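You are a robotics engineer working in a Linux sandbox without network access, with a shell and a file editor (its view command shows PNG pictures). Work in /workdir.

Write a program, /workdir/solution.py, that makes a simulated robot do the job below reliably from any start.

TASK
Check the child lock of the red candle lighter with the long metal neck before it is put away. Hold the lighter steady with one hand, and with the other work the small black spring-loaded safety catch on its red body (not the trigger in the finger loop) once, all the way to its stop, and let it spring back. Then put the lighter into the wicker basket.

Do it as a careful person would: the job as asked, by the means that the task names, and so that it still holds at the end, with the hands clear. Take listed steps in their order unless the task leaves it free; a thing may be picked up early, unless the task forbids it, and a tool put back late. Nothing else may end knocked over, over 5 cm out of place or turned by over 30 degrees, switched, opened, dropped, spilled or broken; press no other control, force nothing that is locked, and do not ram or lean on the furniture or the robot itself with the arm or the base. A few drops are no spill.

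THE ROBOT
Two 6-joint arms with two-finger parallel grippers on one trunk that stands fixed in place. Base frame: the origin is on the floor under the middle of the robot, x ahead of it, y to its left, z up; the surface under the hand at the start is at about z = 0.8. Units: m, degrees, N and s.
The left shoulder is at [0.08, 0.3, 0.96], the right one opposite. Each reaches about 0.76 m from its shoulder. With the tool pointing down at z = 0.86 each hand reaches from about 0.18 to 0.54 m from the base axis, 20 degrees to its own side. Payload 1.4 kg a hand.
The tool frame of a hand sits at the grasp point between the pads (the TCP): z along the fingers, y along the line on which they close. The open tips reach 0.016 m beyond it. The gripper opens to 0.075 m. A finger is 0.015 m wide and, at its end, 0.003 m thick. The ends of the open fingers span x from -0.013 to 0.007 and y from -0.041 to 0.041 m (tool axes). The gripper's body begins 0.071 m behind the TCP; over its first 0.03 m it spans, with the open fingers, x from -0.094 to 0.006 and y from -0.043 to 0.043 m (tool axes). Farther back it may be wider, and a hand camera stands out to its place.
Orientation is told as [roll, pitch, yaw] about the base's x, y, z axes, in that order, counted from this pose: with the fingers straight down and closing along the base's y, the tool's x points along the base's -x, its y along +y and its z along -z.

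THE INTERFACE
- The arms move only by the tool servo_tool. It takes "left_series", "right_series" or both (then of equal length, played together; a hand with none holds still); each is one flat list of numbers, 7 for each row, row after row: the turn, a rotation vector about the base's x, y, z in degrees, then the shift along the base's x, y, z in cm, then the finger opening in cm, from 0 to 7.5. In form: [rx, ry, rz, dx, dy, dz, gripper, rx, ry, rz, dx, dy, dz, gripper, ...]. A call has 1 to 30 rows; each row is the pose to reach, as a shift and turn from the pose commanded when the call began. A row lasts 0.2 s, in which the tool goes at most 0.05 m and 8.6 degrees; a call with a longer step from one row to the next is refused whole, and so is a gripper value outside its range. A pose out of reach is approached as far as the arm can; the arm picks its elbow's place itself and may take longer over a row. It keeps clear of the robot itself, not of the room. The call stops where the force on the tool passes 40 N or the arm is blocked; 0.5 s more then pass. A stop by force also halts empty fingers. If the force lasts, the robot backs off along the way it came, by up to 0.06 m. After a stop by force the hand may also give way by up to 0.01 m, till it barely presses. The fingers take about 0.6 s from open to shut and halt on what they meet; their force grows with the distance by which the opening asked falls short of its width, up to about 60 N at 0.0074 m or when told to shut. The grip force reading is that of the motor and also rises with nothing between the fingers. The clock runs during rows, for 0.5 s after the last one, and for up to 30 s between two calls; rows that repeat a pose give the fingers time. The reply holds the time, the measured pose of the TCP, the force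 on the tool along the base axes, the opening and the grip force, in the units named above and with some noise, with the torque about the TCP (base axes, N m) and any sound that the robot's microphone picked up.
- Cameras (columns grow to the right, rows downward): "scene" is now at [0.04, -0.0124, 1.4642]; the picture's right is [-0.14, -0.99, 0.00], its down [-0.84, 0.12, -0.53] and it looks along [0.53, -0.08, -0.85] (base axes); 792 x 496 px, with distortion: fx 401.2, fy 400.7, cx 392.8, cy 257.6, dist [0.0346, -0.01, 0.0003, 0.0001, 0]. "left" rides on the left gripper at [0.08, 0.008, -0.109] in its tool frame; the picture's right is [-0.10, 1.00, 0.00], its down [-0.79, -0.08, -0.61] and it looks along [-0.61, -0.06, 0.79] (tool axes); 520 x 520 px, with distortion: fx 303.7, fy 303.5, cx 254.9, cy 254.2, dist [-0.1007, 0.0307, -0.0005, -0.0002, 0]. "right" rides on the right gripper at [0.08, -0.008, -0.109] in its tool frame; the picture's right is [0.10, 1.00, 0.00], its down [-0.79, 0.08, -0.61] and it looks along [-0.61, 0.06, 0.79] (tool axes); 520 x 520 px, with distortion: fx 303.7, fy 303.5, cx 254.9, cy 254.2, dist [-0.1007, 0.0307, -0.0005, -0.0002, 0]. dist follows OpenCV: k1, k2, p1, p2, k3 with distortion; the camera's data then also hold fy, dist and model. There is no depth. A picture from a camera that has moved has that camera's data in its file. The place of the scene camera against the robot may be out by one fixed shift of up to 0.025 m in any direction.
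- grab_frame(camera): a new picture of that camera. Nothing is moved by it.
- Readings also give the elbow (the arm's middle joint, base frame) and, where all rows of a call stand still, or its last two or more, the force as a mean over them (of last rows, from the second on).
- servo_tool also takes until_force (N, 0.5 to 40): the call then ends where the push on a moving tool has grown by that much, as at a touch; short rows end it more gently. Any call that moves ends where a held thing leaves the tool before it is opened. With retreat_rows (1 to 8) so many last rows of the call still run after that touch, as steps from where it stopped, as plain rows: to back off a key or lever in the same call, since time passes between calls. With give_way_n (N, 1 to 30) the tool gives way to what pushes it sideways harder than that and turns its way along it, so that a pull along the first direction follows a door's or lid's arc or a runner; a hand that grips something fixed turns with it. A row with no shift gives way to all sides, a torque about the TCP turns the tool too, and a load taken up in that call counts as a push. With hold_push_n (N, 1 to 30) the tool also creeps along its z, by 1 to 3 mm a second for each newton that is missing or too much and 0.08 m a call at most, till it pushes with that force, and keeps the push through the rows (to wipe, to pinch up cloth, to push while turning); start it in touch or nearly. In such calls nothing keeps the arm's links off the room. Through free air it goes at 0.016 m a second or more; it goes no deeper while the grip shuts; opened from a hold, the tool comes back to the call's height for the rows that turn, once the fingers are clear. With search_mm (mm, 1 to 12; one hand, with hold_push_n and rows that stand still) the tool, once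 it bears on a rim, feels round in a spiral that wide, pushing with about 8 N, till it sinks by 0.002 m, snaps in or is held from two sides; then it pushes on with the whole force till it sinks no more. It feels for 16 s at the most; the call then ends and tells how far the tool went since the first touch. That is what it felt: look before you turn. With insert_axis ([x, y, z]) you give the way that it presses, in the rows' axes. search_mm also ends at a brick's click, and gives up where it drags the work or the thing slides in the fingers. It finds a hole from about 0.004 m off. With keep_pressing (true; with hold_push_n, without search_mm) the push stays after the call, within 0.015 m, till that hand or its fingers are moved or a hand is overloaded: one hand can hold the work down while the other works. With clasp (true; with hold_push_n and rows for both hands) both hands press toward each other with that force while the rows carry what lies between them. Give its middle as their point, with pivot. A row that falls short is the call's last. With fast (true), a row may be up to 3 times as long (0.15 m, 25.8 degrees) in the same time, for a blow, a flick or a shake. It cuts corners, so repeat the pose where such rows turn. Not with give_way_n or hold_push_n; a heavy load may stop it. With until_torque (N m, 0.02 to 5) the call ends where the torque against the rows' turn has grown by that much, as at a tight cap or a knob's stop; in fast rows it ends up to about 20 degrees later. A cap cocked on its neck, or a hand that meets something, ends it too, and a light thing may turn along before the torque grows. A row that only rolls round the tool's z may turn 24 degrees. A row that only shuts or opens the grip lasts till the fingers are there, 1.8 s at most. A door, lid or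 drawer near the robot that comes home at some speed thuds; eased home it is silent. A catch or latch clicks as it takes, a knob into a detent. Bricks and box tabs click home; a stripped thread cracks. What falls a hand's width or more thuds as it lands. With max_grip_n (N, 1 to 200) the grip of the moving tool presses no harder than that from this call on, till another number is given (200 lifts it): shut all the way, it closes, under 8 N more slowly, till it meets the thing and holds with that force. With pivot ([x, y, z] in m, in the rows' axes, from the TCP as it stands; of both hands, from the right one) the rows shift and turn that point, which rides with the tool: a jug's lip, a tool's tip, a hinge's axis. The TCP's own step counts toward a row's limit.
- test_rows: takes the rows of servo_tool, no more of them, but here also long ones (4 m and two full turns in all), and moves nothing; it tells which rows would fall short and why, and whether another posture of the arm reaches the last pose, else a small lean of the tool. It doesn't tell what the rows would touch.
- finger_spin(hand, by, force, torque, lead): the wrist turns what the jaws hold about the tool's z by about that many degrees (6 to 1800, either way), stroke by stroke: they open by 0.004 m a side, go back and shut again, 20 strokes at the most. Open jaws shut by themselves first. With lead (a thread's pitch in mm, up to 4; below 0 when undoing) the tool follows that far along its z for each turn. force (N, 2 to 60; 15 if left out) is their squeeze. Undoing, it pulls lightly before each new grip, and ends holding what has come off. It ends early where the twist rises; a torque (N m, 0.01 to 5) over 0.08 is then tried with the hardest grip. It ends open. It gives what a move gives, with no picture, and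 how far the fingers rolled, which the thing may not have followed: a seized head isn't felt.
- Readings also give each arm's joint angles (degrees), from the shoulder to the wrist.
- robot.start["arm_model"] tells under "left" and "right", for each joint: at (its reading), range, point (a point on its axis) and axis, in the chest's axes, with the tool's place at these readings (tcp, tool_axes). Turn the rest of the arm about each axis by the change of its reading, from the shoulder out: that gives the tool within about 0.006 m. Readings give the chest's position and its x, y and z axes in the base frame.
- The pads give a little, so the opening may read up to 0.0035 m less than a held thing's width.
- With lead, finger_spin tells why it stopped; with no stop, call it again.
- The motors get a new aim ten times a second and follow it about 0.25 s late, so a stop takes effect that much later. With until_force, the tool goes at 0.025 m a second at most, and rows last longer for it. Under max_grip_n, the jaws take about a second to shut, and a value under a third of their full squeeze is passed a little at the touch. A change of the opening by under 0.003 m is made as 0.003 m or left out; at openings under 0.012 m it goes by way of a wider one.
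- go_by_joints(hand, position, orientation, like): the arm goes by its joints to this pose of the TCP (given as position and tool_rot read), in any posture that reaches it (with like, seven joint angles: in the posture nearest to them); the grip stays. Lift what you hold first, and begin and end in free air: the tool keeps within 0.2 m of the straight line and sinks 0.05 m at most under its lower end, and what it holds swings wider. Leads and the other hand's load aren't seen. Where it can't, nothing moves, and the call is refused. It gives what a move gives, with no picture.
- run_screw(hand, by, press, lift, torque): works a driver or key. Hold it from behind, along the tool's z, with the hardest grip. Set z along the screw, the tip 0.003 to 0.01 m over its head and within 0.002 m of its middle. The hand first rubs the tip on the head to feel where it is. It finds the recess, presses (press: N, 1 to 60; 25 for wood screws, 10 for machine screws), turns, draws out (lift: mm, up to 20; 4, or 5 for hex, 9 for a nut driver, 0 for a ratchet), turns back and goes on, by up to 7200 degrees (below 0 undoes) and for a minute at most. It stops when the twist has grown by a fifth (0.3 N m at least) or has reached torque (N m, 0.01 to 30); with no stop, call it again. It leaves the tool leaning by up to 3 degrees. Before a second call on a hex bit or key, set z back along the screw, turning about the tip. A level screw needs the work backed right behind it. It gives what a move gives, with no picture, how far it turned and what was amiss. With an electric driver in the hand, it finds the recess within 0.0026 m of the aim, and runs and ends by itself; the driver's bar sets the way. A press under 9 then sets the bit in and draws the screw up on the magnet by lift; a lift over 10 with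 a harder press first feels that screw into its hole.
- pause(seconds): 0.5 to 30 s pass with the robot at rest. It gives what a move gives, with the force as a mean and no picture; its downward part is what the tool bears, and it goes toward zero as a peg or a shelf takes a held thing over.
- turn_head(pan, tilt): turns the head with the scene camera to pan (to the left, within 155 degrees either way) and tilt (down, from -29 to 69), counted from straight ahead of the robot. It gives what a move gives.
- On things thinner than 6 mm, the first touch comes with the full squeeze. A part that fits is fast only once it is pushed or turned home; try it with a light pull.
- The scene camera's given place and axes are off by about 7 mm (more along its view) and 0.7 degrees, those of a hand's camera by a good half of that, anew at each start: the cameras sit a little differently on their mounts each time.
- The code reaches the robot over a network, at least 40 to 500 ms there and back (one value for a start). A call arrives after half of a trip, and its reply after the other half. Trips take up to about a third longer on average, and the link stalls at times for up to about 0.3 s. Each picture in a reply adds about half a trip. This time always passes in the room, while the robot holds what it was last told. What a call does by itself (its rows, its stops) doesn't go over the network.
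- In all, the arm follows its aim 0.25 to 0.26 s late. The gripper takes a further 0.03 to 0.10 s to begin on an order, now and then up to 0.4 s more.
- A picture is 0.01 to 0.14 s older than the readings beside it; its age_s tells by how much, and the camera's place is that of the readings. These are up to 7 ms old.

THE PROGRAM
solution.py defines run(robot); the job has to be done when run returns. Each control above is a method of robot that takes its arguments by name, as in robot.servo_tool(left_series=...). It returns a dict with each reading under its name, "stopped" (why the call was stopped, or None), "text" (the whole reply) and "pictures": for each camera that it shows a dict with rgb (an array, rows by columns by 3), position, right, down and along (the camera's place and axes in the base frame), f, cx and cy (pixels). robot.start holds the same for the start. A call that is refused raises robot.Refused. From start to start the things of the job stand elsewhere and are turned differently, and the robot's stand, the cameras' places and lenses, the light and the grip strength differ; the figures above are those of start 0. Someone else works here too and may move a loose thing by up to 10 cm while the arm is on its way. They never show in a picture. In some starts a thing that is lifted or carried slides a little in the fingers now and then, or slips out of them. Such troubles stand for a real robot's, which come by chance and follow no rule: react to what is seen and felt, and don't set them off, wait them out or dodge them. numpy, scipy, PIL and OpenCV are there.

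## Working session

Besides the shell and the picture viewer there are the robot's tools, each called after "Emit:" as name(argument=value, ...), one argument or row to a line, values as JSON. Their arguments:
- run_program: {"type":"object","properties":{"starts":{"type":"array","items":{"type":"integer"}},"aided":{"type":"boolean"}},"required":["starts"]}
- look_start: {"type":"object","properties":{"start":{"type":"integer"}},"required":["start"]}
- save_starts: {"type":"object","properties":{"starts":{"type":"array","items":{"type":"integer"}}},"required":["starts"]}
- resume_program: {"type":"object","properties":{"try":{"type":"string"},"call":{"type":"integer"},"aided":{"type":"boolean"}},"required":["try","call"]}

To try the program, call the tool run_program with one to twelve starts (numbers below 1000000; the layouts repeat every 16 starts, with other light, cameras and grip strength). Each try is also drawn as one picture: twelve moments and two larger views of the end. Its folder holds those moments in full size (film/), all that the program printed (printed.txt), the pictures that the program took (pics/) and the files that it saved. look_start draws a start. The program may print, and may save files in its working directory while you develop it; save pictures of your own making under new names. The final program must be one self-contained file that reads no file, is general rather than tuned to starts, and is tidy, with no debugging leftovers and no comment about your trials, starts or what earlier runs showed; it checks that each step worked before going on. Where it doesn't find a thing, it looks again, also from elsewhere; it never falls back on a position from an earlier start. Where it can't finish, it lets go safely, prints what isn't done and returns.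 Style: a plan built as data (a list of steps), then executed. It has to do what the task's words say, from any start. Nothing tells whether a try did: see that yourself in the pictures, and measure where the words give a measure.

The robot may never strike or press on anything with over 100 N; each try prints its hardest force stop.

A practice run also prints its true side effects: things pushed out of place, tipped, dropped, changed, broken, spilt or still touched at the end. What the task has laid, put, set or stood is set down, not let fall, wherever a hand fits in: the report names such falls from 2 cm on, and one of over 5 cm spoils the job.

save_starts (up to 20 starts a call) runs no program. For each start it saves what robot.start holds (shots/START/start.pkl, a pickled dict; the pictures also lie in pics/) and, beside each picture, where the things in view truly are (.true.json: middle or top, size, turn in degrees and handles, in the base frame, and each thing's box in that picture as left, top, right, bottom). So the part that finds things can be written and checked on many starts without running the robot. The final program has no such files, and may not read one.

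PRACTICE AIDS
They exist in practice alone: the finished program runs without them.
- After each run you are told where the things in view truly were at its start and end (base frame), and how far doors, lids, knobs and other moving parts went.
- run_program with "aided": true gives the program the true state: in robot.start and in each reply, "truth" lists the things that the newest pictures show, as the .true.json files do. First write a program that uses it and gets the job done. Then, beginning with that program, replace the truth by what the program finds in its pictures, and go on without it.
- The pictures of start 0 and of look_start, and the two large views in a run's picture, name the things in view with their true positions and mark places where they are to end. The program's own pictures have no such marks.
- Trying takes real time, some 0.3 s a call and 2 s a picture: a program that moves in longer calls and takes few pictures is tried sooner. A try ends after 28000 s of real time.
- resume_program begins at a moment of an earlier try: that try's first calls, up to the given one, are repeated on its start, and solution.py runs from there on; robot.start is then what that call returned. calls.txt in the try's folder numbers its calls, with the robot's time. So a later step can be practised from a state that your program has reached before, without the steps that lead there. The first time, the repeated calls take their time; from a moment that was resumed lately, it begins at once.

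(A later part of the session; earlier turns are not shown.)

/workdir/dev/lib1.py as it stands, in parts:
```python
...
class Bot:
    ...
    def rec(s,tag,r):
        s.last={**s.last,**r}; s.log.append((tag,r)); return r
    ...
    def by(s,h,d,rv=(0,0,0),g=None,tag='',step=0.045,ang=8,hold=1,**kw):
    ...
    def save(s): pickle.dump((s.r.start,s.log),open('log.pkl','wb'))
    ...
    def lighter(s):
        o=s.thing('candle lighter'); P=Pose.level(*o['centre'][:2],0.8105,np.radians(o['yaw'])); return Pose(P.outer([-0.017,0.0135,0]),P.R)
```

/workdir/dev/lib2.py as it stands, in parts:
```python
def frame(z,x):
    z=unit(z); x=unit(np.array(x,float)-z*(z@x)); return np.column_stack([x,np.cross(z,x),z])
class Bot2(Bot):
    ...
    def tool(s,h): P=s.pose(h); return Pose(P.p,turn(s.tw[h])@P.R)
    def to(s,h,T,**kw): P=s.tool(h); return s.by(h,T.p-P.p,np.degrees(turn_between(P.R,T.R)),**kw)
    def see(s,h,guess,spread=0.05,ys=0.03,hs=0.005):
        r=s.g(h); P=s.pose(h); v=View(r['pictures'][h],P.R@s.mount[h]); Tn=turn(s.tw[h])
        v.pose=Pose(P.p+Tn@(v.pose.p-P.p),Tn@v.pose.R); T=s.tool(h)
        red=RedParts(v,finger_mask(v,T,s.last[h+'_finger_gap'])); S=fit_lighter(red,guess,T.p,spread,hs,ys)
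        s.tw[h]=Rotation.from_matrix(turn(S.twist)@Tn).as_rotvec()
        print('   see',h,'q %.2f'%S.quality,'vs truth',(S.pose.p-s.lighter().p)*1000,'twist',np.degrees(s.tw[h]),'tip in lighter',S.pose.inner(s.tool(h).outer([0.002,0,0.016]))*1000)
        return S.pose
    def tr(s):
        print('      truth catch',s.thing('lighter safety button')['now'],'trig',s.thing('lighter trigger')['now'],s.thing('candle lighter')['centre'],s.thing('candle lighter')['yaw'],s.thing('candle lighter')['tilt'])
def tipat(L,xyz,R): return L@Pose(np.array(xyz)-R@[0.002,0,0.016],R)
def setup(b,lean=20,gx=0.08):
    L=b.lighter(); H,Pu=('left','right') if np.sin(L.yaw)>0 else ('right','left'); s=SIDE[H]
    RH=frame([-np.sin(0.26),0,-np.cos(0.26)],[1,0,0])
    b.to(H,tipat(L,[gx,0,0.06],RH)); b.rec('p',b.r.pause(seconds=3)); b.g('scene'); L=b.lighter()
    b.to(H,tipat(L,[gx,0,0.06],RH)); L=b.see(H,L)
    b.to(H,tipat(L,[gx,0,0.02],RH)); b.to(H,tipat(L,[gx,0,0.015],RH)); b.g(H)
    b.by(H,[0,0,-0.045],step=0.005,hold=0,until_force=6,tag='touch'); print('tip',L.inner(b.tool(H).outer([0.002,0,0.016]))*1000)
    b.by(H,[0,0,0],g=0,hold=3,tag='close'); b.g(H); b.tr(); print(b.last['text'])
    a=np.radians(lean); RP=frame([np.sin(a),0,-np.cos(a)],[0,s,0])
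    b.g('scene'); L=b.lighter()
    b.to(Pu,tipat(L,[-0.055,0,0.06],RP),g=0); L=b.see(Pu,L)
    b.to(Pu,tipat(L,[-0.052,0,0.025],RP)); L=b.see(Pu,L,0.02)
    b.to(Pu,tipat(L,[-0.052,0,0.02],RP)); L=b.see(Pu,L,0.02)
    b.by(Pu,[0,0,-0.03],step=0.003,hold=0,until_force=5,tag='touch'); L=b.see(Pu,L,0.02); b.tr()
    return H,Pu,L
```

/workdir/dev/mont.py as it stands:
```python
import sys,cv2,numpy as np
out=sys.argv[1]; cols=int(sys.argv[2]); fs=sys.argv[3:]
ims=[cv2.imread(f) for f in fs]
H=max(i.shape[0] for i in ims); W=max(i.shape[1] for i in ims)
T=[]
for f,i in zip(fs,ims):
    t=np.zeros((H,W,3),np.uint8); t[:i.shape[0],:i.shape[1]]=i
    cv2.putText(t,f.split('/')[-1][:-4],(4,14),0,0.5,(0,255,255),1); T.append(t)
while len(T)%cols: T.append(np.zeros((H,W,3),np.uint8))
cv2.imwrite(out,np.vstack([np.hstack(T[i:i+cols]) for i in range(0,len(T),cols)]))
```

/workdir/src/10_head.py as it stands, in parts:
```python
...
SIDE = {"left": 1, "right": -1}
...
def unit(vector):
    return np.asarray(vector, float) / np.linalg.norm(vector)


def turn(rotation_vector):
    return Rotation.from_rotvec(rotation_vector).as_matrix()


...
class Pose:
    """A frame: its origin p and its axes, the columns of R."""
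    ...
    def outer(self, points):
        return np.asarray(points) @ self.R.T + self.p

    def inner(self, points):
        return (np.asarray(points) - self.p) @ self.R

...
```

Emit:
run_program(
  starts=[0],
  aided=true,
)

```text
start 0: the program ran to its end; ended at 47 s after 41 calls; force stops 0; side effects: lighter is still touched; picture: runs/005_start0/film.png
truly, at the start (base frame, m): candle lighter middle [0.341, 0.056, 0.81], turned 101.0 degrees; lighter safety button middle [0.337, 0.006, 0.823], slid to -0.0 (shut 0.0, open 0.012); wicker basket middle [0.67, 0.03, 0.865], turned 90.0 degrees; candle snuffer middle [0.452, -0.4, 0.824], turned 0.0 degrees; sponge middle [0.62, -0.32, 0.816]; first table drawer middle [0.504, 0.417, 0.682], slid to 0.0 (shut 0.0, open 0.34); drinking glass middle [0.6, -0.5, 0.855], turned 0.0 degrees; stylus middle [0.643, 0.42, 0.805], turned 8.0 degrees; lighter trigger middle [0.36, 0.009, 0.81], slid to -0.0 (shut 0.0, open 0.008); third table drawer middle [0.504, -0.527, 0.682], slid to 0.0 (shut 0.0, open 0.34); second table drawer middle [0.504, -0.055, 0.682], slid to 0.0 (shut 0.0, open 0.34); lid middle [0.63, 0.6, 0.848], turned -80.0 degrees; clay mask jar middle [0.63, 0.6, 0.825], turned -80.0 degrees; screw-top bubble bath bottle middle [0.79, -0.27, 0.891], turned -90.0 degrees; makeup brush middle [0.69, 0.515, 0.816], turned 4.0 degrees; lid middle [0.79, -0.27, 0.978], turned -90.0 degrees
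truly, at the end (base frame, m): candle lighter middle [0.336, 0.062, 0.81], turned 100.0 degrees; lighter safety button middle [0.331, 0.012, 0.823], slid to -0.0 (shut 0.0, open 0.012); wicker basket middle [0.67, 0.03, 0.865], turned 90.0 degrees; lighter trigger middle [0.354, 0.014, 0.811], slid to -0.0 (shut 0.0, open 0.008); second table drawer middle [0.504, -0.055, 0.682], slid to 0.0 (shut 0.0, open 0.34); first table drawer middle [0.504, 0.417, 0.682], slid to 0.0 (shut 0.0, open 0.34); sponge middle [0.62, -0.32, 0.816]; stylus middle [0.643, 0.42, 0.805], turned 8.0 degrees
truly, parts that move: lighter safety button slides from 0 (shut) to 12 (open) mm: -0 at the start, -0 to 0.9 on the way, -0 at the end; first table drawer slides from 0 (shut) to 340 (open) mm: 0 at the start, 0 to 0 on the way, 0 at the end; lighter trigger slides from 0 (shut) to 8 (open) mm: -0 at the start, -0 to -0 on the way, -0 at the end; third table drawer slides from 0 (shut) to 340 (open) mm: 0 at the start, 0 to 0 on the way, 0 at the end; second table drawer slides from 0 (shut) to 340 (open) mm: 0 at the start, 0 to 0 on the way, 0 at the end
3.8] twist [-1.2  0.3  3.6] tip in lighter [-40.7   3.8  12. ]
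      truth catch -0.0 trig -0.0 [0.337, 0.056, 0.811] 100.0 0
      holder [0. 0. 0.] [-0.6, 0.4, 0.3]
push right t 33.5 cmd [-0.9  5.9  0. ] [0. 0. 0.] got [-0.7  1.4 -0.5] [-1.   0.  -0.2] z 0.8409 F [-3.9, -4.8, 2.0] gap 0.0 
   see right q 1.00 vs truth [-5.1 11.7  3.9] twist [-1.2  0.5  3.7] tip in lighter [-41.    3.9  11.3]
      truth catch -0.0 trig -0.0 [0.337, 0.057, 0.811] 100.0 0
      holder [-0.4  0.5  0. ] [0.6, 0.6, 1.1]
push right t 35.4 cmd [-0.9  5.9  0. ] [0. 0. 0.] got [-0.4  1.4  0. ] [-0.8  0.  -0. ] z 0.8409 F [-2.7, -6.3, 2.0] gap 0.0 
   see right q 0.98 vs truth [-4.6 12.8  3.5] twist [-1.1  0.5  3.6] tip in lighter [-40.9   3.9  11.6]
      truth catch -0.0 trig -0.0 [0.336, 0.057, 0.81] 100.0 0
      holder [-0.1  0.4  0.3] [-0.3, -0.3, 0.1]
push right t 37.5 cmd [-0.9  5.9  0. ] [0. 0. 0.] got [-0.5  1.9 -0.2] [-0.9 -0.1 -0.3] z 0.8407 F [-1.4, -8.0, 1.9] gap 0.0 
   see right q 0.99 vs truth [-5.1 13.4  3.6] twist [-1.2  0.5  3.6] tip in lighter [-40.9   3.9  11.2]
      truth catch 0.0001 trig -0.0 [0.336, 0.058, 0.81] 100.0 0
      holder [-0.9  0.9 -0.2] [-0.5, 1.3, 1.8]
push right t 39.6 cmd [-0.9  5.9  0. ] [0. 0. 0.] got [-0.5  3.2  0.1] [-0.6  0.2  0. ] z 0.8408 F [-1.9, -7.8, 2.1] gap 0.0 
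   see right q 0.99 vs truth [-4.7 13.4  3.6] twist [-1.1  0.7  3.6] tip in lighter [-40.8   3.9  11.3]
      truth catch 0.0001 trig -0.0 [0.335, 0.061, 0.81] 100.0 0
      holder [-1.   2.   0.1] [0.7, 1.5, 1.2]
push right t 41.8 cmd [-0.9  5.9  0. ] [0. 0. 0.] got [-0.6  3.3  0.2] [-0.4 -0.   0. ] z 0.8410 F [-1.4, -8.4, 2.1] gap 0.0 
   see right q 0.98 vs truth [-5.3 13.6  3.6] twist [-1.   0.9  3.6] tip in lighter [-40.8   4.   11.5]
      truth catch 0.0003 trig -0.0 [0.335, 0.064, 0.81] 100.0 0
      holder [-0.7  2.4 -0.1] [0.5, 0.8, 1.3]
push right t 43.8 cmd [-0.9  5.9  0. ] [0. 0. 0.] got [-0.5  3.2 -0.1] [-0.6 -0.  -0.2] z 0.8409 F [-1.8, -9.6, 4.3] gap 0.0 
   see right q 0.97 vs truth [-5.  14.   3.8] twist [-0.9  1.   3.5] tip in lighter [-40.1   3.6  11.1]
      truth catch 0.0009 trig -0.0 [0.334, 0.066, 0.81] 100.0 0
      holder [-0.7  2.   0.2] [1.3, 1.5, 1.0]
back right t 46.7 cmd [  7.8 -49.4  -0. ] [0. 0. 0.] got [  3.8 -16.6   0.6] [5.4 0.2 0.7] z 0.8415 F [2.7, 3.1, 0.0] gap 0.0 
   see right q 0.98 vs truth [-2.4  9.9  3.9] twist [-0.9  0.8  3.6] tip in lighter [-46.9   5.6  12.2]
      truth catch -0.0 trig -0.0 [0.336, 0.062, 0.81] 100.0 0
```

```bash
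cd /workdir; R=$(ls -d runs/* | tail -1); echo $R; grep -v "^left_\|^right_\|^chest\|^head" $R/printed.txt | cut -c1-210
```

```text
runs/005_start0
{'left': array([ 0.,  0., -0.]), 'right': array([ 0.,  0., -0.])}
 left t 3.0 cmd [ -81.5 -182.4    1.2] [-10.7 -12.  -78. ] got [ -82.2 -180.5    0.7] [-10.3 -11.3 -77.5] z 0.8860 F [2.6, -0.9, 0.0] gap 0.075 
 left t 8.2 cmd [ 0.8 -1.9  0.5] [-0.7 -0.3 -0.5] got [ 1.2 -2.3  0.9] [-0.8 -0.6 -0.6] z 0.8869 F [2.1, -1.4, 0.2] gap 0.075 
   see left q 0.94 vs truth [-1.5  0.9 -3.6] twist [-0.5 -1.1  0.6] tip in lighter [78.1 -1.7 64.1]
 left t 10.1 cmd [ -1.6   1.4 -44.1] [ 0.6  1.4 -0.8] got [ -0.5  -0.5 -39. ] [ 0.1  0.9 -0.7] z 0.8479 F [1.2, -0.7, 1.4] gap 0.075 
 left t 11.3 cmd [ -1.1   1.9 -10.1] [ 0.4  0.4 -0.1] got [ -1.9   2.1 -11.3] [ 0.4  0.6 -0.3] z 0.8366 F [-2.1, -0.2, 1.6] gap 0.075 
touch left t 13.7 cmd [  0.   0. -45.] [0. 0. 0.] got [  0.2  -0.4 -20.9] [0. 0. 0.] z 0.8157 F [2.1, -0.2, 0.7] gap 0.075 stopped in row 7 (left hand): the force on the tool changed by as much as was asked; th
tip [79.9  0.7 -7.1]
close left t 15.7 cmd [0. 0. 0.] [0. 0. 0.] got [-0.8  0.3  0.4] [-0.3  0.3 -0.2] z 0.8161 F [0.0, 0.2, 0.3] gap 0.0071 
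      truth catch -0.0 trig -0.0 [0.336, 0.056, 0.811] 100.0 0
taken
 right t 18.8 cmd [-60.1 281.3   1.3] [20.4  2.1 10. ] got [-59.2 280.4   3.9] [20.4  1.8 10.1] z 0.8881 F [-3.6, -3.5, -0.2] gap 0.0 
   see right q 0.98 vs truth [-2.9 10.2  2. ] twist [-0.8  0.2  3.6] tip in lighter [-66.8  -2.   60.5]
 right t 20.6 cmd [ -4.6  13.8 -35.6] [ 0.9  0.1 -5. ] got [ -1.4  15.7 -32.1] [ 1.2  0.1 -4.8] z 0.8560 F [0.1, -1.0, 1.2] gap 0.0 
   see right q 0.97 vs truth [-4.4 11.1  3.9] twist [-0.7  0.3  3.7] tip in lighter [-51.6  -4.8  26.6]
 right t 22.4 cmd [-4.8 -1.1 -6.5] [-0.4 -0.1 -0.3] got [-6.  -1.1 -9.8] [-0.3  0.3 -0.4] z 0.8462 F [-0.9, -1.6, 0.9] gap 0.0 
   see right q 0.99 vs truth [-4.3 11.1  4.1] twist [-0.9  0.4  3.6] tip in lighter [-51.8   1.5  16.6]
touch right t 24.9 cmd [  0.   0. -30.] [0. 0. 0.] got [ 0.2  0.6 -5.2] [ 0.3 -0.5 -0.1] z 0.8410 F [2.6, 0.7, 1.0] gap 0.0 stopped in row 6 (right hand): the force on the tool changed by as much as was asked; 
   see right q 0.99 vs truth [-4.2 11.1  4. ] twist [-1.   0.4  3.6] tip in lighter [-51.2   1.1  11.5]
      truth catch -0.0 trig -0.0 [0.337, 0.056, 0.811] 100.0 0
push right t 27.0 cmd [-0.9  5.9  0. ] [0. 0. 0.] got [-3.6  3.8  0. ] [-0.   0.2  0.2] z 0.8410 F [-2.4, -3.3, -0.5] gap 0.0 
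   see right q 1.00 vs truth [-4.3 10.8  3.7] twist [-1.2  0.3  3.6] tip in lighter [-46.7   4.1  11.7]
      truth catch -0.0 trig -0.0 [0.337, 0.056, 0.811] 100.0 0
      holder [0. 0. 0.] [0.6, -0.3, -0.1]
push right t 29.1 cmd [-0.9  5.9  0. ] [0. 0. 0.] got [-0.9  4.9  1.5] [0.1 0.1 0. ] z 0.8425 F [-3.1, -3.7, 0.2] gap 0.0 
   see right q 0.99 vs truth [-4.5 11.2  3.9] twist [-1.1  0.2  3.6] tip in lighter [-42.1   4.1  13.1]
      truth catch -0.0 trig -0.0 [0.337, 0.056, 0.811] 100.0 0
      holder [ 0.2  0.2 -0.4] [0.5, 0.0, -0.5]
push right t 31.4 cmd [-0.9  5.9  0. ] [0. 0. 0.] got [ 0.   1.8 -1.1] [-1.  -0.1 -0.2] z 0.8414 F [-3.6, -3.7, 1.0] gap 0.0 
   see right q 1.00 vs truth [-4.5 11.3  3.8] twist [-1.2  0.3  3.6] tip in lighter [-40.7   3.8  12. ]
      truth catch -0.0 trig -0.0 [0.337, 0.056, 0.811] 100.0 0
      holder [0. 0. 0.] [-0.6, 0.4, 0.3]
push right t 33.5 cmd [-0.9  5.9  0. ] [0. 0. 0.] got [-0.7  1.4 -0.5] [-1.   0.  -0.2] z 0.8409 F [-3.9, -4.8, 2.0] gap 0.0 
   see right q 1.00 vs truth [-5.1 11.7  3.9] twist [-1.2  0.5  3.7] tip in lighter [-41.    3.9  11.3]
      truth catch -0.0 trig -0.0 [0.337, 0.057, 0.811] 100.0 0
      holder [-0.4  0.5  0. ] [0.6, 0.6, 1.1]
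push right t 35.4 cmd [-0.9  5.9  0. ] [0. 0. 0.] got [-0.4  1.4  0. ] [-0.8  0.  -0. ] z 0.8409 F [-2.7, -6.3, 2.0] gap 0.0 
   see right q 0.98 vs truth [-4.6 12.8  3.5] twist [-1.1  0.5  3.6] tip in lighter [-40.9   3.9  11.6]
      truth catch -0.0 trig -0.0 [0.336, 0.057, 0.81] 100.0 0
      holder [-0.1  0.4  0.3] [-0.3, -0.3, 0.1]
push right t 37.5 cmd [-0.9  5.9  0. ] [0. 0. 0.] got [-0.5  1.9 -0.2] [-0.9 -0.1 -0.3] z 0.8407 F [-1.4, -8.0, 1.9] gap 0.0 
   see right q 0.99 vs truth [-5.1 13.4  3.6] twist [-1.2  0.5  3.6] tip in lighter [-40.9   3.9  11.2]
      truth catch 0.0001 trig -0.0 [0.336, 0.058, 0.81] 100.0 0
      holder [-0.9  0.9 -0.2] [-0.5, 1.3, 1.8]
push right t 39.6 cmd [-0.9  5.9  0. ] [0. 0. 0.] got [-0.5  3.2  0.1] [-0.6  0.2  0. ] z 0.8408 F [-1.9, -7.8, 2.1] gap 0.0 
   see right q 0.99 vs truth [-4.7 13.4  3.6] twist [-1.1  0.7  3.6] tip in lighter [-40.8   3.9  11.3]
      truth catch 0.0001 trig -0.0 [0.335, 0.061, 0.81] 100.0 0
      holder [-1.   2.   0.1] [0.7, 1.5, 1.2]
push right t 41.8 cmd [-0.9  5.9  0. ] [0. 0. 0.] got [-0.6  3.3  0.2] [-0.4 -0.   0. ] z 0.8410 F [-1.4, -8.4, 2.1] gap 0.0 
   see right q 0.98 vs truth [-5.3 13.6  3.6] twist [-1.   0.9  3.6] tip in lighter [-40.8   4.   11.5]
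      truth catch 0.0003 trig -0.0 [0.335, 0.064, 0.81] 100.0 0
      holder [-0.7  2.4 -0.1] [0.5, 0.8, 1.3]
push right t 43.8 cmd [-0.9  5.9  0. ] [0. 0. 0.] got [-0.5  3.2 -0.1] [-0.6 -0.  -0.2] z 0.8409 F [-1.8, -9.6, 4.3] gap 0.0 
   see right q 0.97 vs truth [-5.  14.   3.8] twist [-0.9  1.   3.5] tip in lighter [-40.1   3.6  11.1]
      truth catch 0.0009 trig -0.0 [0.334, 0.066, 0.81] 100.0 0
      holder [-0.7  2.   0.2] [1.3, 1.5, 1.0]
back right t 46.7 cmd [  7.8 -49.4  -0. ] [0. 0. 0.] got [  3.8 -16.6   0.6] [5.4 0.2 0.7] z 0.8415 F [2.7, 3.1, 0.0] gap 0.0 
   see right q 0.98 vs truth [-2.4  9.9  3.9] twist [-0.9  0.8  3.6] tip in lighter [-46.9   5.6  12.2]
      truth catch -0.0 trig -0.0 [0.336, 0.062, 0.81] 100.0 0
```

```bash
cd /workdir; python3 - <<'EOF'
s=open('dev/lib2.py').read()
s=s[:s.index('def setup')]+'''
def hold(b,gx=0.115,hl=30):
    L=b.lighter(); H,Pu=('left','right') if np.sin(L.yaw)>0 else ('right','left'); s=SIDE[H]
    a=np.radians(hl); RH=frame([-np.sin(a),0,-np.cos(a)],[1,0,0])
    b.to(H,tipat(L,[0.06,0,0.07],RH)); b.rec('p',b.r.pause(seconds=3)); b.g('scene'); L=b.lighter()
    b.to(H,tipat(L,[0.06,0,0.07],RH)); L=b.see(H,L)
    b.to(H,tipat(L,[gx,0,0.02],RH)); b.to(H,tipat(L,[gx,0,0.015],RH))
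    b.by(H,[0,0,-0.045],step=0.005,hold=0,until_force=6,tag='touch'); print('tip',L.inner(b.tool(H).outer([0.002,0,0.016]))*1000)
    b.by(H,[0,0,0],g=0,hold=3,tag='close'); b.g('scene'); b.tr()
    return H,Pu
'''
open('dev/lib2.py','w').write(s)
EOF
(cat src/10_head.py src/20_vision.py dev/lib1.py dev/lib2.py; cat <<'EOF'
def run(robot):
    b=Bot2(robot)
    try:
        H,Pu=hold(b); s=SIDE[H]; L=b.lighter()
        a=np.radians(-10); RP=frame([np.sin(a),0,-np.cos(a)],[0,s,0])
        b.to(Pu,tipat(L,[-0.06,0,0.06],RP),g=5.4); L=b.see(Pu,L)
        b.to(Pu,tipat(L,[-0.02,0,0.025],RP)); L=b.see(Pu,L,0.02)
        b.to(Pu,tipat(L,[-0.02,0,0.018],RP)); L=b.see(Pu,L,0.02)
        d=L.R[:,0]*100
        print(robot.test_rows(**{Pu+'_series':[float(x) for k in range(1,9) for x in [0,0,0,*(d*0.01*k),5.4]]})['text'])
        b.by(Pu,[0,0,-0.03],step=0.003,hold=0,until_force=5,tag='touch'); L=b.see(Pu,L,0.02); b.tr()
        b.by(Pu,[0,0,-0.004],tag='press'); b.g('scene')
        g=5.4
        for g in (4.2,3.8,3.4,3.0,2.6,2.2):
            b.by(Pu,L.R[:,0]*(0.002 if g<4 else 0),g=g,tag='pinch',max_grip_n=35); L=b.see(Pu,L,0.02); b.tr(); print('      grip force',b.last[Pu+'_finger_force'])
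        b.by(Pu,-L.R[:,0]*0.008,g=5.4,step=0.002,tag='open'); L=b.see(Pu,L,0.02); b.tr()
    finally: b.save()
EOF
) > solution.py
cat > dev/last.sh <<'EOF'
#!/bin/bash
cd /workdir/runs; n=$(ls | tail -1 | cut -d_ -f1); ls -d ${n}_*
EOF
chmod +x dev/last.sh
cat > dev/k1.py <<'EOF'
exec(open('/workdir/dev/core.py').read())
st,log=pickle.load(open('runs/005_start0/log.pkl','rb')); M=st['arm_model']['right']
def fk(q):
    P=Pose(np.zeros(3),np.eye(3)); J=[]
    for k in (0,1,3,4,5,6):
        a=np.array(M['axis'][k]); p=np.array(M['point'][k]); J.append((P.R@a,P.outer(p)))
        R=turn(unit(a)*np.radians(q[k]-M['at'][k])); P=P@Pose(p-R@p,R)
    t=P.outer(M['tcp']); return t,np.array([np.r_[np.cross(a,t-p),a] for a,p in J]).T
rows=[r for t,r in log if t=='push']; q0=None
for i,r in enumerate(rows):
    q=np.array(r['right_joint angles']); t,J=fk(q); tau=J.T@np.r_[r['right_wrist_force'],r['right_moment']]
    if i==1: q0,J0,tau0=q,J,tau
    if i>1:
        dq=np.linalg.solve(J0,np.r_[np.array([-0.0009,0.0059,0])*(i-1),0,0,0])-np.radians(q-q0)[[0,1,3,4,5,6]]
        print(np.round(np.degrees(dq),1),np.round(tau-tau0,2),np.round(-(tau-tau0)/dq,0))
EOF
python3 dev/k1.py
```

```text
[ 0.1 -0.1 -0.  -0.6 -0.8  0.3] [ 0.09 -0.23 -0.03  0.1  -0.09  0.08] [ -34. -149. -183.    9.   -6.  -17.]
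[ 0.4  0.   0.1 -1.5 -1.7  0.4] [-0.1  -0.47  0.07  0.34 -0.04  0.04] [  14. 1195.  -49.   13.   -1.   -5.]
[ 0.7  0.   0.3 -2.4 -2.2  0.8] [-0.86 -0.49  0.05  0.33  0.24 -0.03] [ 66. 826. -11.   8.   6.   2.]
[ 0.9  0.1  0.3 -3.1 -2.9  1. ] [-1.7  -0.4   0.15  0.41  0.62 -0.11] [108. 158. -34.   7.  12.   6.]
[ 1.1  0.1  0.6 -4.  -3.2  1.2] [-1.44 -0.43  0.21  0.5   0.53 -0.13] [ 72. 432. -19.   7.   9.   6.]
[ 1.4  0.1  0.7 -4.5 -3.5  1.5] [-1.79 -0.39  0.26  0.55  0.66 -0.11] [ 73. 329. -20.   7.  11.   4.]
[ 1.5  0.2  0.8 -5.  -3.8  1.6] [-1.95 -1.13  0.1   0.8   0.62 -0.16] [ 72. 361.  -7.   9.   9.   6.]
```

Emit:
run_program(
  starts=[0],
  aided=true,
)

```text
start 0: the program ran to its end; ended at 40 s after 35 calls; force stops 0; side effects: lighter is still touched; picture: runs/006_start0/film.png
truly, at the start (base frame, m): candle lighter middle [0.341, 0.056, 0.81], turned 101.0 degrees; lighter safety button middle [0.337, 0.006, 0.823], slid to -0.0 (shut 0.0, open 0.012); wicker basket middle [0.67, 0.03, 0.865], turned 90.0 degrees; candle snuffer middle [0.452, -0.4, 0.824], turned 0.0 degrees; sponge middle [0.62, -0.32, 0.816]; first table drawer middle [0.504, 0.417, 0.682], slid to 0.0 (shut 0.0, open 0.34); drinking glass middle [0.6, -0.5, 0.855], turned 0.0 degrees; stylus middle [0.643, 0.42, 0.805], turned 8.0 degrees; lighter trigger middle [0.36, 0.009, 0.81], slid to -0.0 (shut 0.0, open 0.008); third table drawer middle [0.504, -0.527, 0.682], slid to 0.0 (shut 0.0, open 0.34); second table drawer middle [0.504, -0.055, 0.682], slid to 0.0 (shut 0.0, open 0.34); lid middle [0.63, 0.6, 0.848], turned -80.0 degrees; clay mask jar middle [0.63, 0.6, 0.825], turned -80.0 degrees; screw-top bubble bath bottle middle [0.79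, -0.27, 0.891], turned -90.0 degrees; makeup brush middle [0.69, 0.515, 0.816], turned 4.0 degrees; lid middle [0.79, -0.27, 0.978], turned -90.0 degrees
truly, at the end (base frame, m): candle lighter middle [0.382, 0.022, 0.81], turned 103.0 degrees; lighter safety button middle [0.381, -0.029, 0.823], slid to -0.0 (shut 0.0, open 0.012); wicker basket middle [0.67, 0.03, 0.865], turned 90.0 degrees; lighter trigger middle [0.403, -0.025, 0.81], slid to -0.0 (shut 0.0, open 0.008); second table drawer middle [0.504, -0.055, 0.682], slid to 0.0 (shut 0.0, open 0.34); first table drawer middle [0.504, 0.417, 0.682], slid to 0.0 (shut 0.0, open 0.34); sponge middle [0.62, -0.32, 0.816]; candle snuffer middle [0.452, -0.4, 0.824], turned 0.0 degrees; stylus middle [0.643, 0.42, 0.805], turned 8.0 degrees
truly, parts that move: lighter safety button slides from 0 (shut) to 12 (open) mm: -0 at the start, -0 to 12 on the way, -0 at the end; first table drawer slides from 0 (shut) to 340 (open) mm: 0 at the start, 0 to 0 on the way, 0 at the end; lighter trigger slides from 0 (shut) to 8 (open) mm: -0 at the start, -0 to -0 on the way, -0 at the end; third table drawer slides from 0 (shut) to 340 (open) mm: 0 at the start, 0 to 0 on the way, 0 at the end; second table drawer slides from 0 (shut) to 340 (open) mm: 0 at the start, 0 to 0 on the way, 0 at the end
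] [0. 0. 0.] got [-0.2  0.3 -0.6] [ 0.2 -0.1  0. ] z 0.8368 F [3.5, 3.6, 2.5] gap 0.054 
pinch right t 27.6 cmd [-0.  0.  0.] [0. 0. 0.] got [-0.3 -0.1 -0.3] [-0.3 -0.1 -0. ] z 0.8365 F [-4.0, -3.7, -0.6] gap 0.0423 
   see right q 0.92 vs truth [-5.7 11.3  0.4] twist [-1.1  3.6  3.9] tip in lighter [-20.1  -1.2   9.9]
      truth catch -0.0 trig -0.0 [0.379, 0.016, 0.81] 103.0 0
      grip force 0.2
pinch right t 29.3 cmd [-0.4  2.   0. ] [0. 0. 0.] got [ 0.1  0.6 -0.1] [ 0.1 -0.1  0.1] z 0.8364 F [-1.1, -2.3, 1.3] gap 0.0375 stopped in row 2 (right hand): the held thing left the tool; the commanded pose is now the measured one
   see right q 0.95 vs truth [-5.4 10.3  0.7] twist [-0.9  3.8  3.9] tip in lighter [-16.4  -0.8   9.4]
      truth catch 0.0028 trig -0.0 [0.38, 0.014, 0.811] 103.0 0
      grip force 6.7
pinch right t 31.1 cmd [-0.4  2.   0. ] [0. 0. 0.] got [1.  0.9 1.7] [ 0.1 -0.2 -0.1] z 0.8381 F [-3.7, -4.5, 0.4] gap 0.0343 
   see right q 0.96 vs truth [-7.1 11.9  2. ] twist [-1.   4.2  4. ] tip in lighter [-17.1  -1.4   9.8]
      truth catch 0.0059 trig -0.0 [0.382, 0.014, 0.813] 103.0 0
      grip force 10.6
pinch right t 33.7 cmd [-0.4  2.   0. ] [0. 0. 0.] got [ 1.9  1.4 -0.6] [ 0.1 -0.1  0. ] z 0.8375 F [-0.5, -0.2, 0.2] gap 0.0319 stopped in row 2 (right hand): the held thing left the tool; the commanded pose is now the measured one
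   see right q 0.93 vs truth [-5.8 11.   1.3] twist [-0.9  4.   4. ] tip in lighter [-15.7  -1.3  10. ]
      truth catch 0.0081 trig -0.0 [0.383, 0.015, 0.811] 103.0 0
      grip force 13.4
pinch right t 35.4 cmd [-0.4  2.   0. ] [0. 0. 0.] got [0.1 1.6 1.2] [ 0.1 -0.2  0.1] z 0.8387 F [1.1, -0.8, -0.6] gap 0.0286 
   see right q 0.93 vs truth [-6.1 10.7  2. ] twist [-1.5  4.3  4. ] tip in lighter [-13.8  -1.1  10.4]
      truth catch 0.0115 trig -0.0 [0.384, 0.015, 0.813] 103.0 1
      grip force 17.4
pinch right t 37.1 cmd [-0.4  2.   0. ] [0. 0. 0.] got [-0.1  1.3  0.1] [ 0.2 -0.2  0. ] z 0.8388 F [-3.9, -5.1, -0.1] gap 0.0279 
   see right q 0.93 vs truth [-7.2 10.9  3. ] twist [-1.8  3.9  3.9] tip in lighter [-13.8  -1.2   9.6]
      truth catch 0.012 trig -0.0 [0.385, 0.016, 0.813] 103.0 1
      grip force 31.6
open right t 39.4 cmd [ 1.7 -7.8 -0. ] [0. 0. 0.] got [ 1.8 -1.9 -1.3] [ 0.2 -0.3 -0.2] z 0.8375 F [5.7, 6.9, 1.3] gap 0.0538 
   see right q 0.94 vs truth [-4.1  9.5  0.9] twist [-1.3  3.6  3.9] tip in lighter [-20.4  -1.7  10.3]
      truth catch -0.0 trig -0.0 [0.382, 0.022, 0.81] 103.0 0
```

```bash
cd /workdir; R=runs/$(dev/last.sh); head -32 $R/printed.txt | cut -c1-250; S=($(ls $R/pics/*_right.png)); C=($(ls $R/pics/*_scene.png)); python3 dev/mont.py dev/a.png 3 ${S[4]} ${S[6]} ${S[8]} ${S[10]} ${S[11]} ${C[3]}
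```

```text
{'left': array([ 0.,  0., -0.]), 'right': array([ 0.,  0., -0.])}
 left t 3.1 cmd [ -78.5 -198.    10.1] [-21.2 -24.6 -76.6] got [ -79.  -196.2    9.6] [-20.7 -23.9 -76.3] z 0.8949 F [4.0, -1.0, 0.0] gap 0.075 
 left t 8.4 cmd [ 0.6 -1.8  0.6] [-0.7 -0.3 -0.4] got [ 0.1 -1.8  0.9] [-0.7 -0.1 -0.5] z 0.8957 F [-0.2, -0.3, -0.2] gap 0.075 
   see left q 0.88 vs truth [-2.   0.3 -4.2] twist [-0.6 -0.3  0.6] tip in lighter [59.3 -1.2 74.6]
 left t 10.5 cmd [-11.6  54.3 -54.5] [ 0.6  0.1 -0.6] got [ -9.8  51.7 -51.1] [ 0.4 -0.5 -0.7] z 0.8446 F [2.3, -1.5, 0.2] gap 0.075 
 left t 11.7 cmd [-1.8  2.6 -8.4] [0.2 0.5 0.1] got [-1.2  2.8 -7.5] [-0.1  0.2  0.3] z 0.8371 F [-1.8, -1.4, 2.6] gap 0.075 
touch left t 13.7 cmd [  0.   0. -45.] [0. 0. 0.] got [ -0.9   1.  -23.1] [0. 0. 0.] z 0.8140 F [0.7, -1.8, 0.8] gap 0.075 stopped in row 7 (left hand): the force on the tool changed by as much as was asked; the commanded pose now lies on the row's l
tip [116.1   0.   -7.1]
close left t 15.7 cmd [0. 0. 0.] [0. 0. 0.] got [-3.4 -1.3  1.5] [-0.4  0.8 -0.5] z 0.8155 F [-0.9, 0.8, 1.3] gap 0.0 
      truth catch -0.0 trig -0.0 [0.379, 0.016, 0.81] 104.0 0
 right t 18.2 cmd [-12.4 244.9   2.1] [-9.5 -0.9 14. ] got [-12.5 246.2   5.8] [-8.9 -1.1 14.1] z 0.8900 F [-7.5, -6.5, -1.2] gap 0.054 
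   see right q 0.99 vs truth [-2.2  8.5 -0.5] twist [-1.1  1.8  3.7] tip in lighter [-67.6  -1.6  64.3]
 right t 20.2 cmd [-12.1  45.9 -39.3] [ 0.4 -1.7 -5.2] got [-12.1  43.5 -37.9] [ 0.2 -1.4 -5. ] z 0.8521 F [1.8, 0.0, 0.9] gap 0.054 
   see right q 0.98 vs truth [-5.4 10.2  0.9] twist [-1.2  2.7  3.8] tip in lighter [-24.7  -2.   25. ]
 right t 21.9 cmd [-3.3  4.1 -7. ] [ 0.4 -1.1 -0.2] got [ -2.2   4.4 -12.4] [ 0.1 -0.7 -0.4] z 0.8397 F [5.4, 4.3, 0.6] gap 0.054 
   see right q 0.96 vs truth [-5.9 10.9  1.4] twist [-1.4  3.3  3.7] tip in lighter [-20.8  -1.1  12.1]
every row is in reach
touch right t 24.3 cmd [  0.   0. -30.] [0. 0. 0.] got [ 0.2  0.8 -2.3] [ 0.2 -0.3  0. ] z 0.8374 F [7.0, 6.6, 0.8] gap 0.054 stopped in row 4 (right hand): the force on the tool changed by as much as was asked; the commanded pose now lies on the row
   see right q 0.91 vs truth [-5.9 11.   0.8] twist [-1.4  3.5  3.6] tip in lighter [-20.1  -1.4  10.4]
      truth catch -0.0 trig -0.0 [0.379, 0.016, 0.81] 104.0 0
press right t 25.9 cmd [ 0.  0. -4.] [0. 0. 0.] got [-0.2  0.3 -0.6] [ 0.2 -0.1  0. ] z 0.8368 F [3.5, 3.6, 2.5] gap 0.054 
pinch right t 27.6 cmd [-0.  0.  0.] [0. 0. 0.] got [-0.3 -0.1 -0.3] [-0.3 -0.1 -0. ] z 0.8365 F [-4.0, -3.7, -0.6] gap 0.0423 
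   see right q 0.92 vs truth [-5.7 11.3  0.4] twist [-1.1  3.6  3.9] tip in lighter [-20.1  -1.2   9.9]
      truth catch -0.0 trig -0.0 [0.379, 0.016, 0.81] 103.0 0
      grip force 0.2
pinch right t 29.3 cmd [-0.4  2.   0. ] [0. 0. 0.] got [ 0.1  0.6 -0.1] [ 0.1 -0.1  0.1] z 0.8364 F [-1.1, -2.3, 1.3] gap 0.0375 stopped in row 2 (right hand): the held thing left the tool; the commanded pose is now the measured one
   see right q 0.95 vs truth [-5.4 10.3  0.7] twist [-0.9  3.8  3.9] tip in lighter [-16.4  -0.8   9.4]
      truth catch 0.0028 trig -0.0 [0.38, 0.014, 0.811] 103.0 0
      grip force 6.7
pinch right t 31.1 cmd [-0.4  2.   0. ] [0. 0. 0.] got [1.  0.9 1.7] [ 0.1 -0.2 -0.1] z 0.8381 F [-3.7, -4.5, 0.4] gap 0.0343 
   see right q 0.96 vs truth [-7.1 11.9  2. ] twist [-1.   4.2  4. ] tip in lighter [-17.1  -1.4   9.8]
      truth catch 0.0059 trig -0.0 [0.382, 0.014, 0.813] 103.0 0
```

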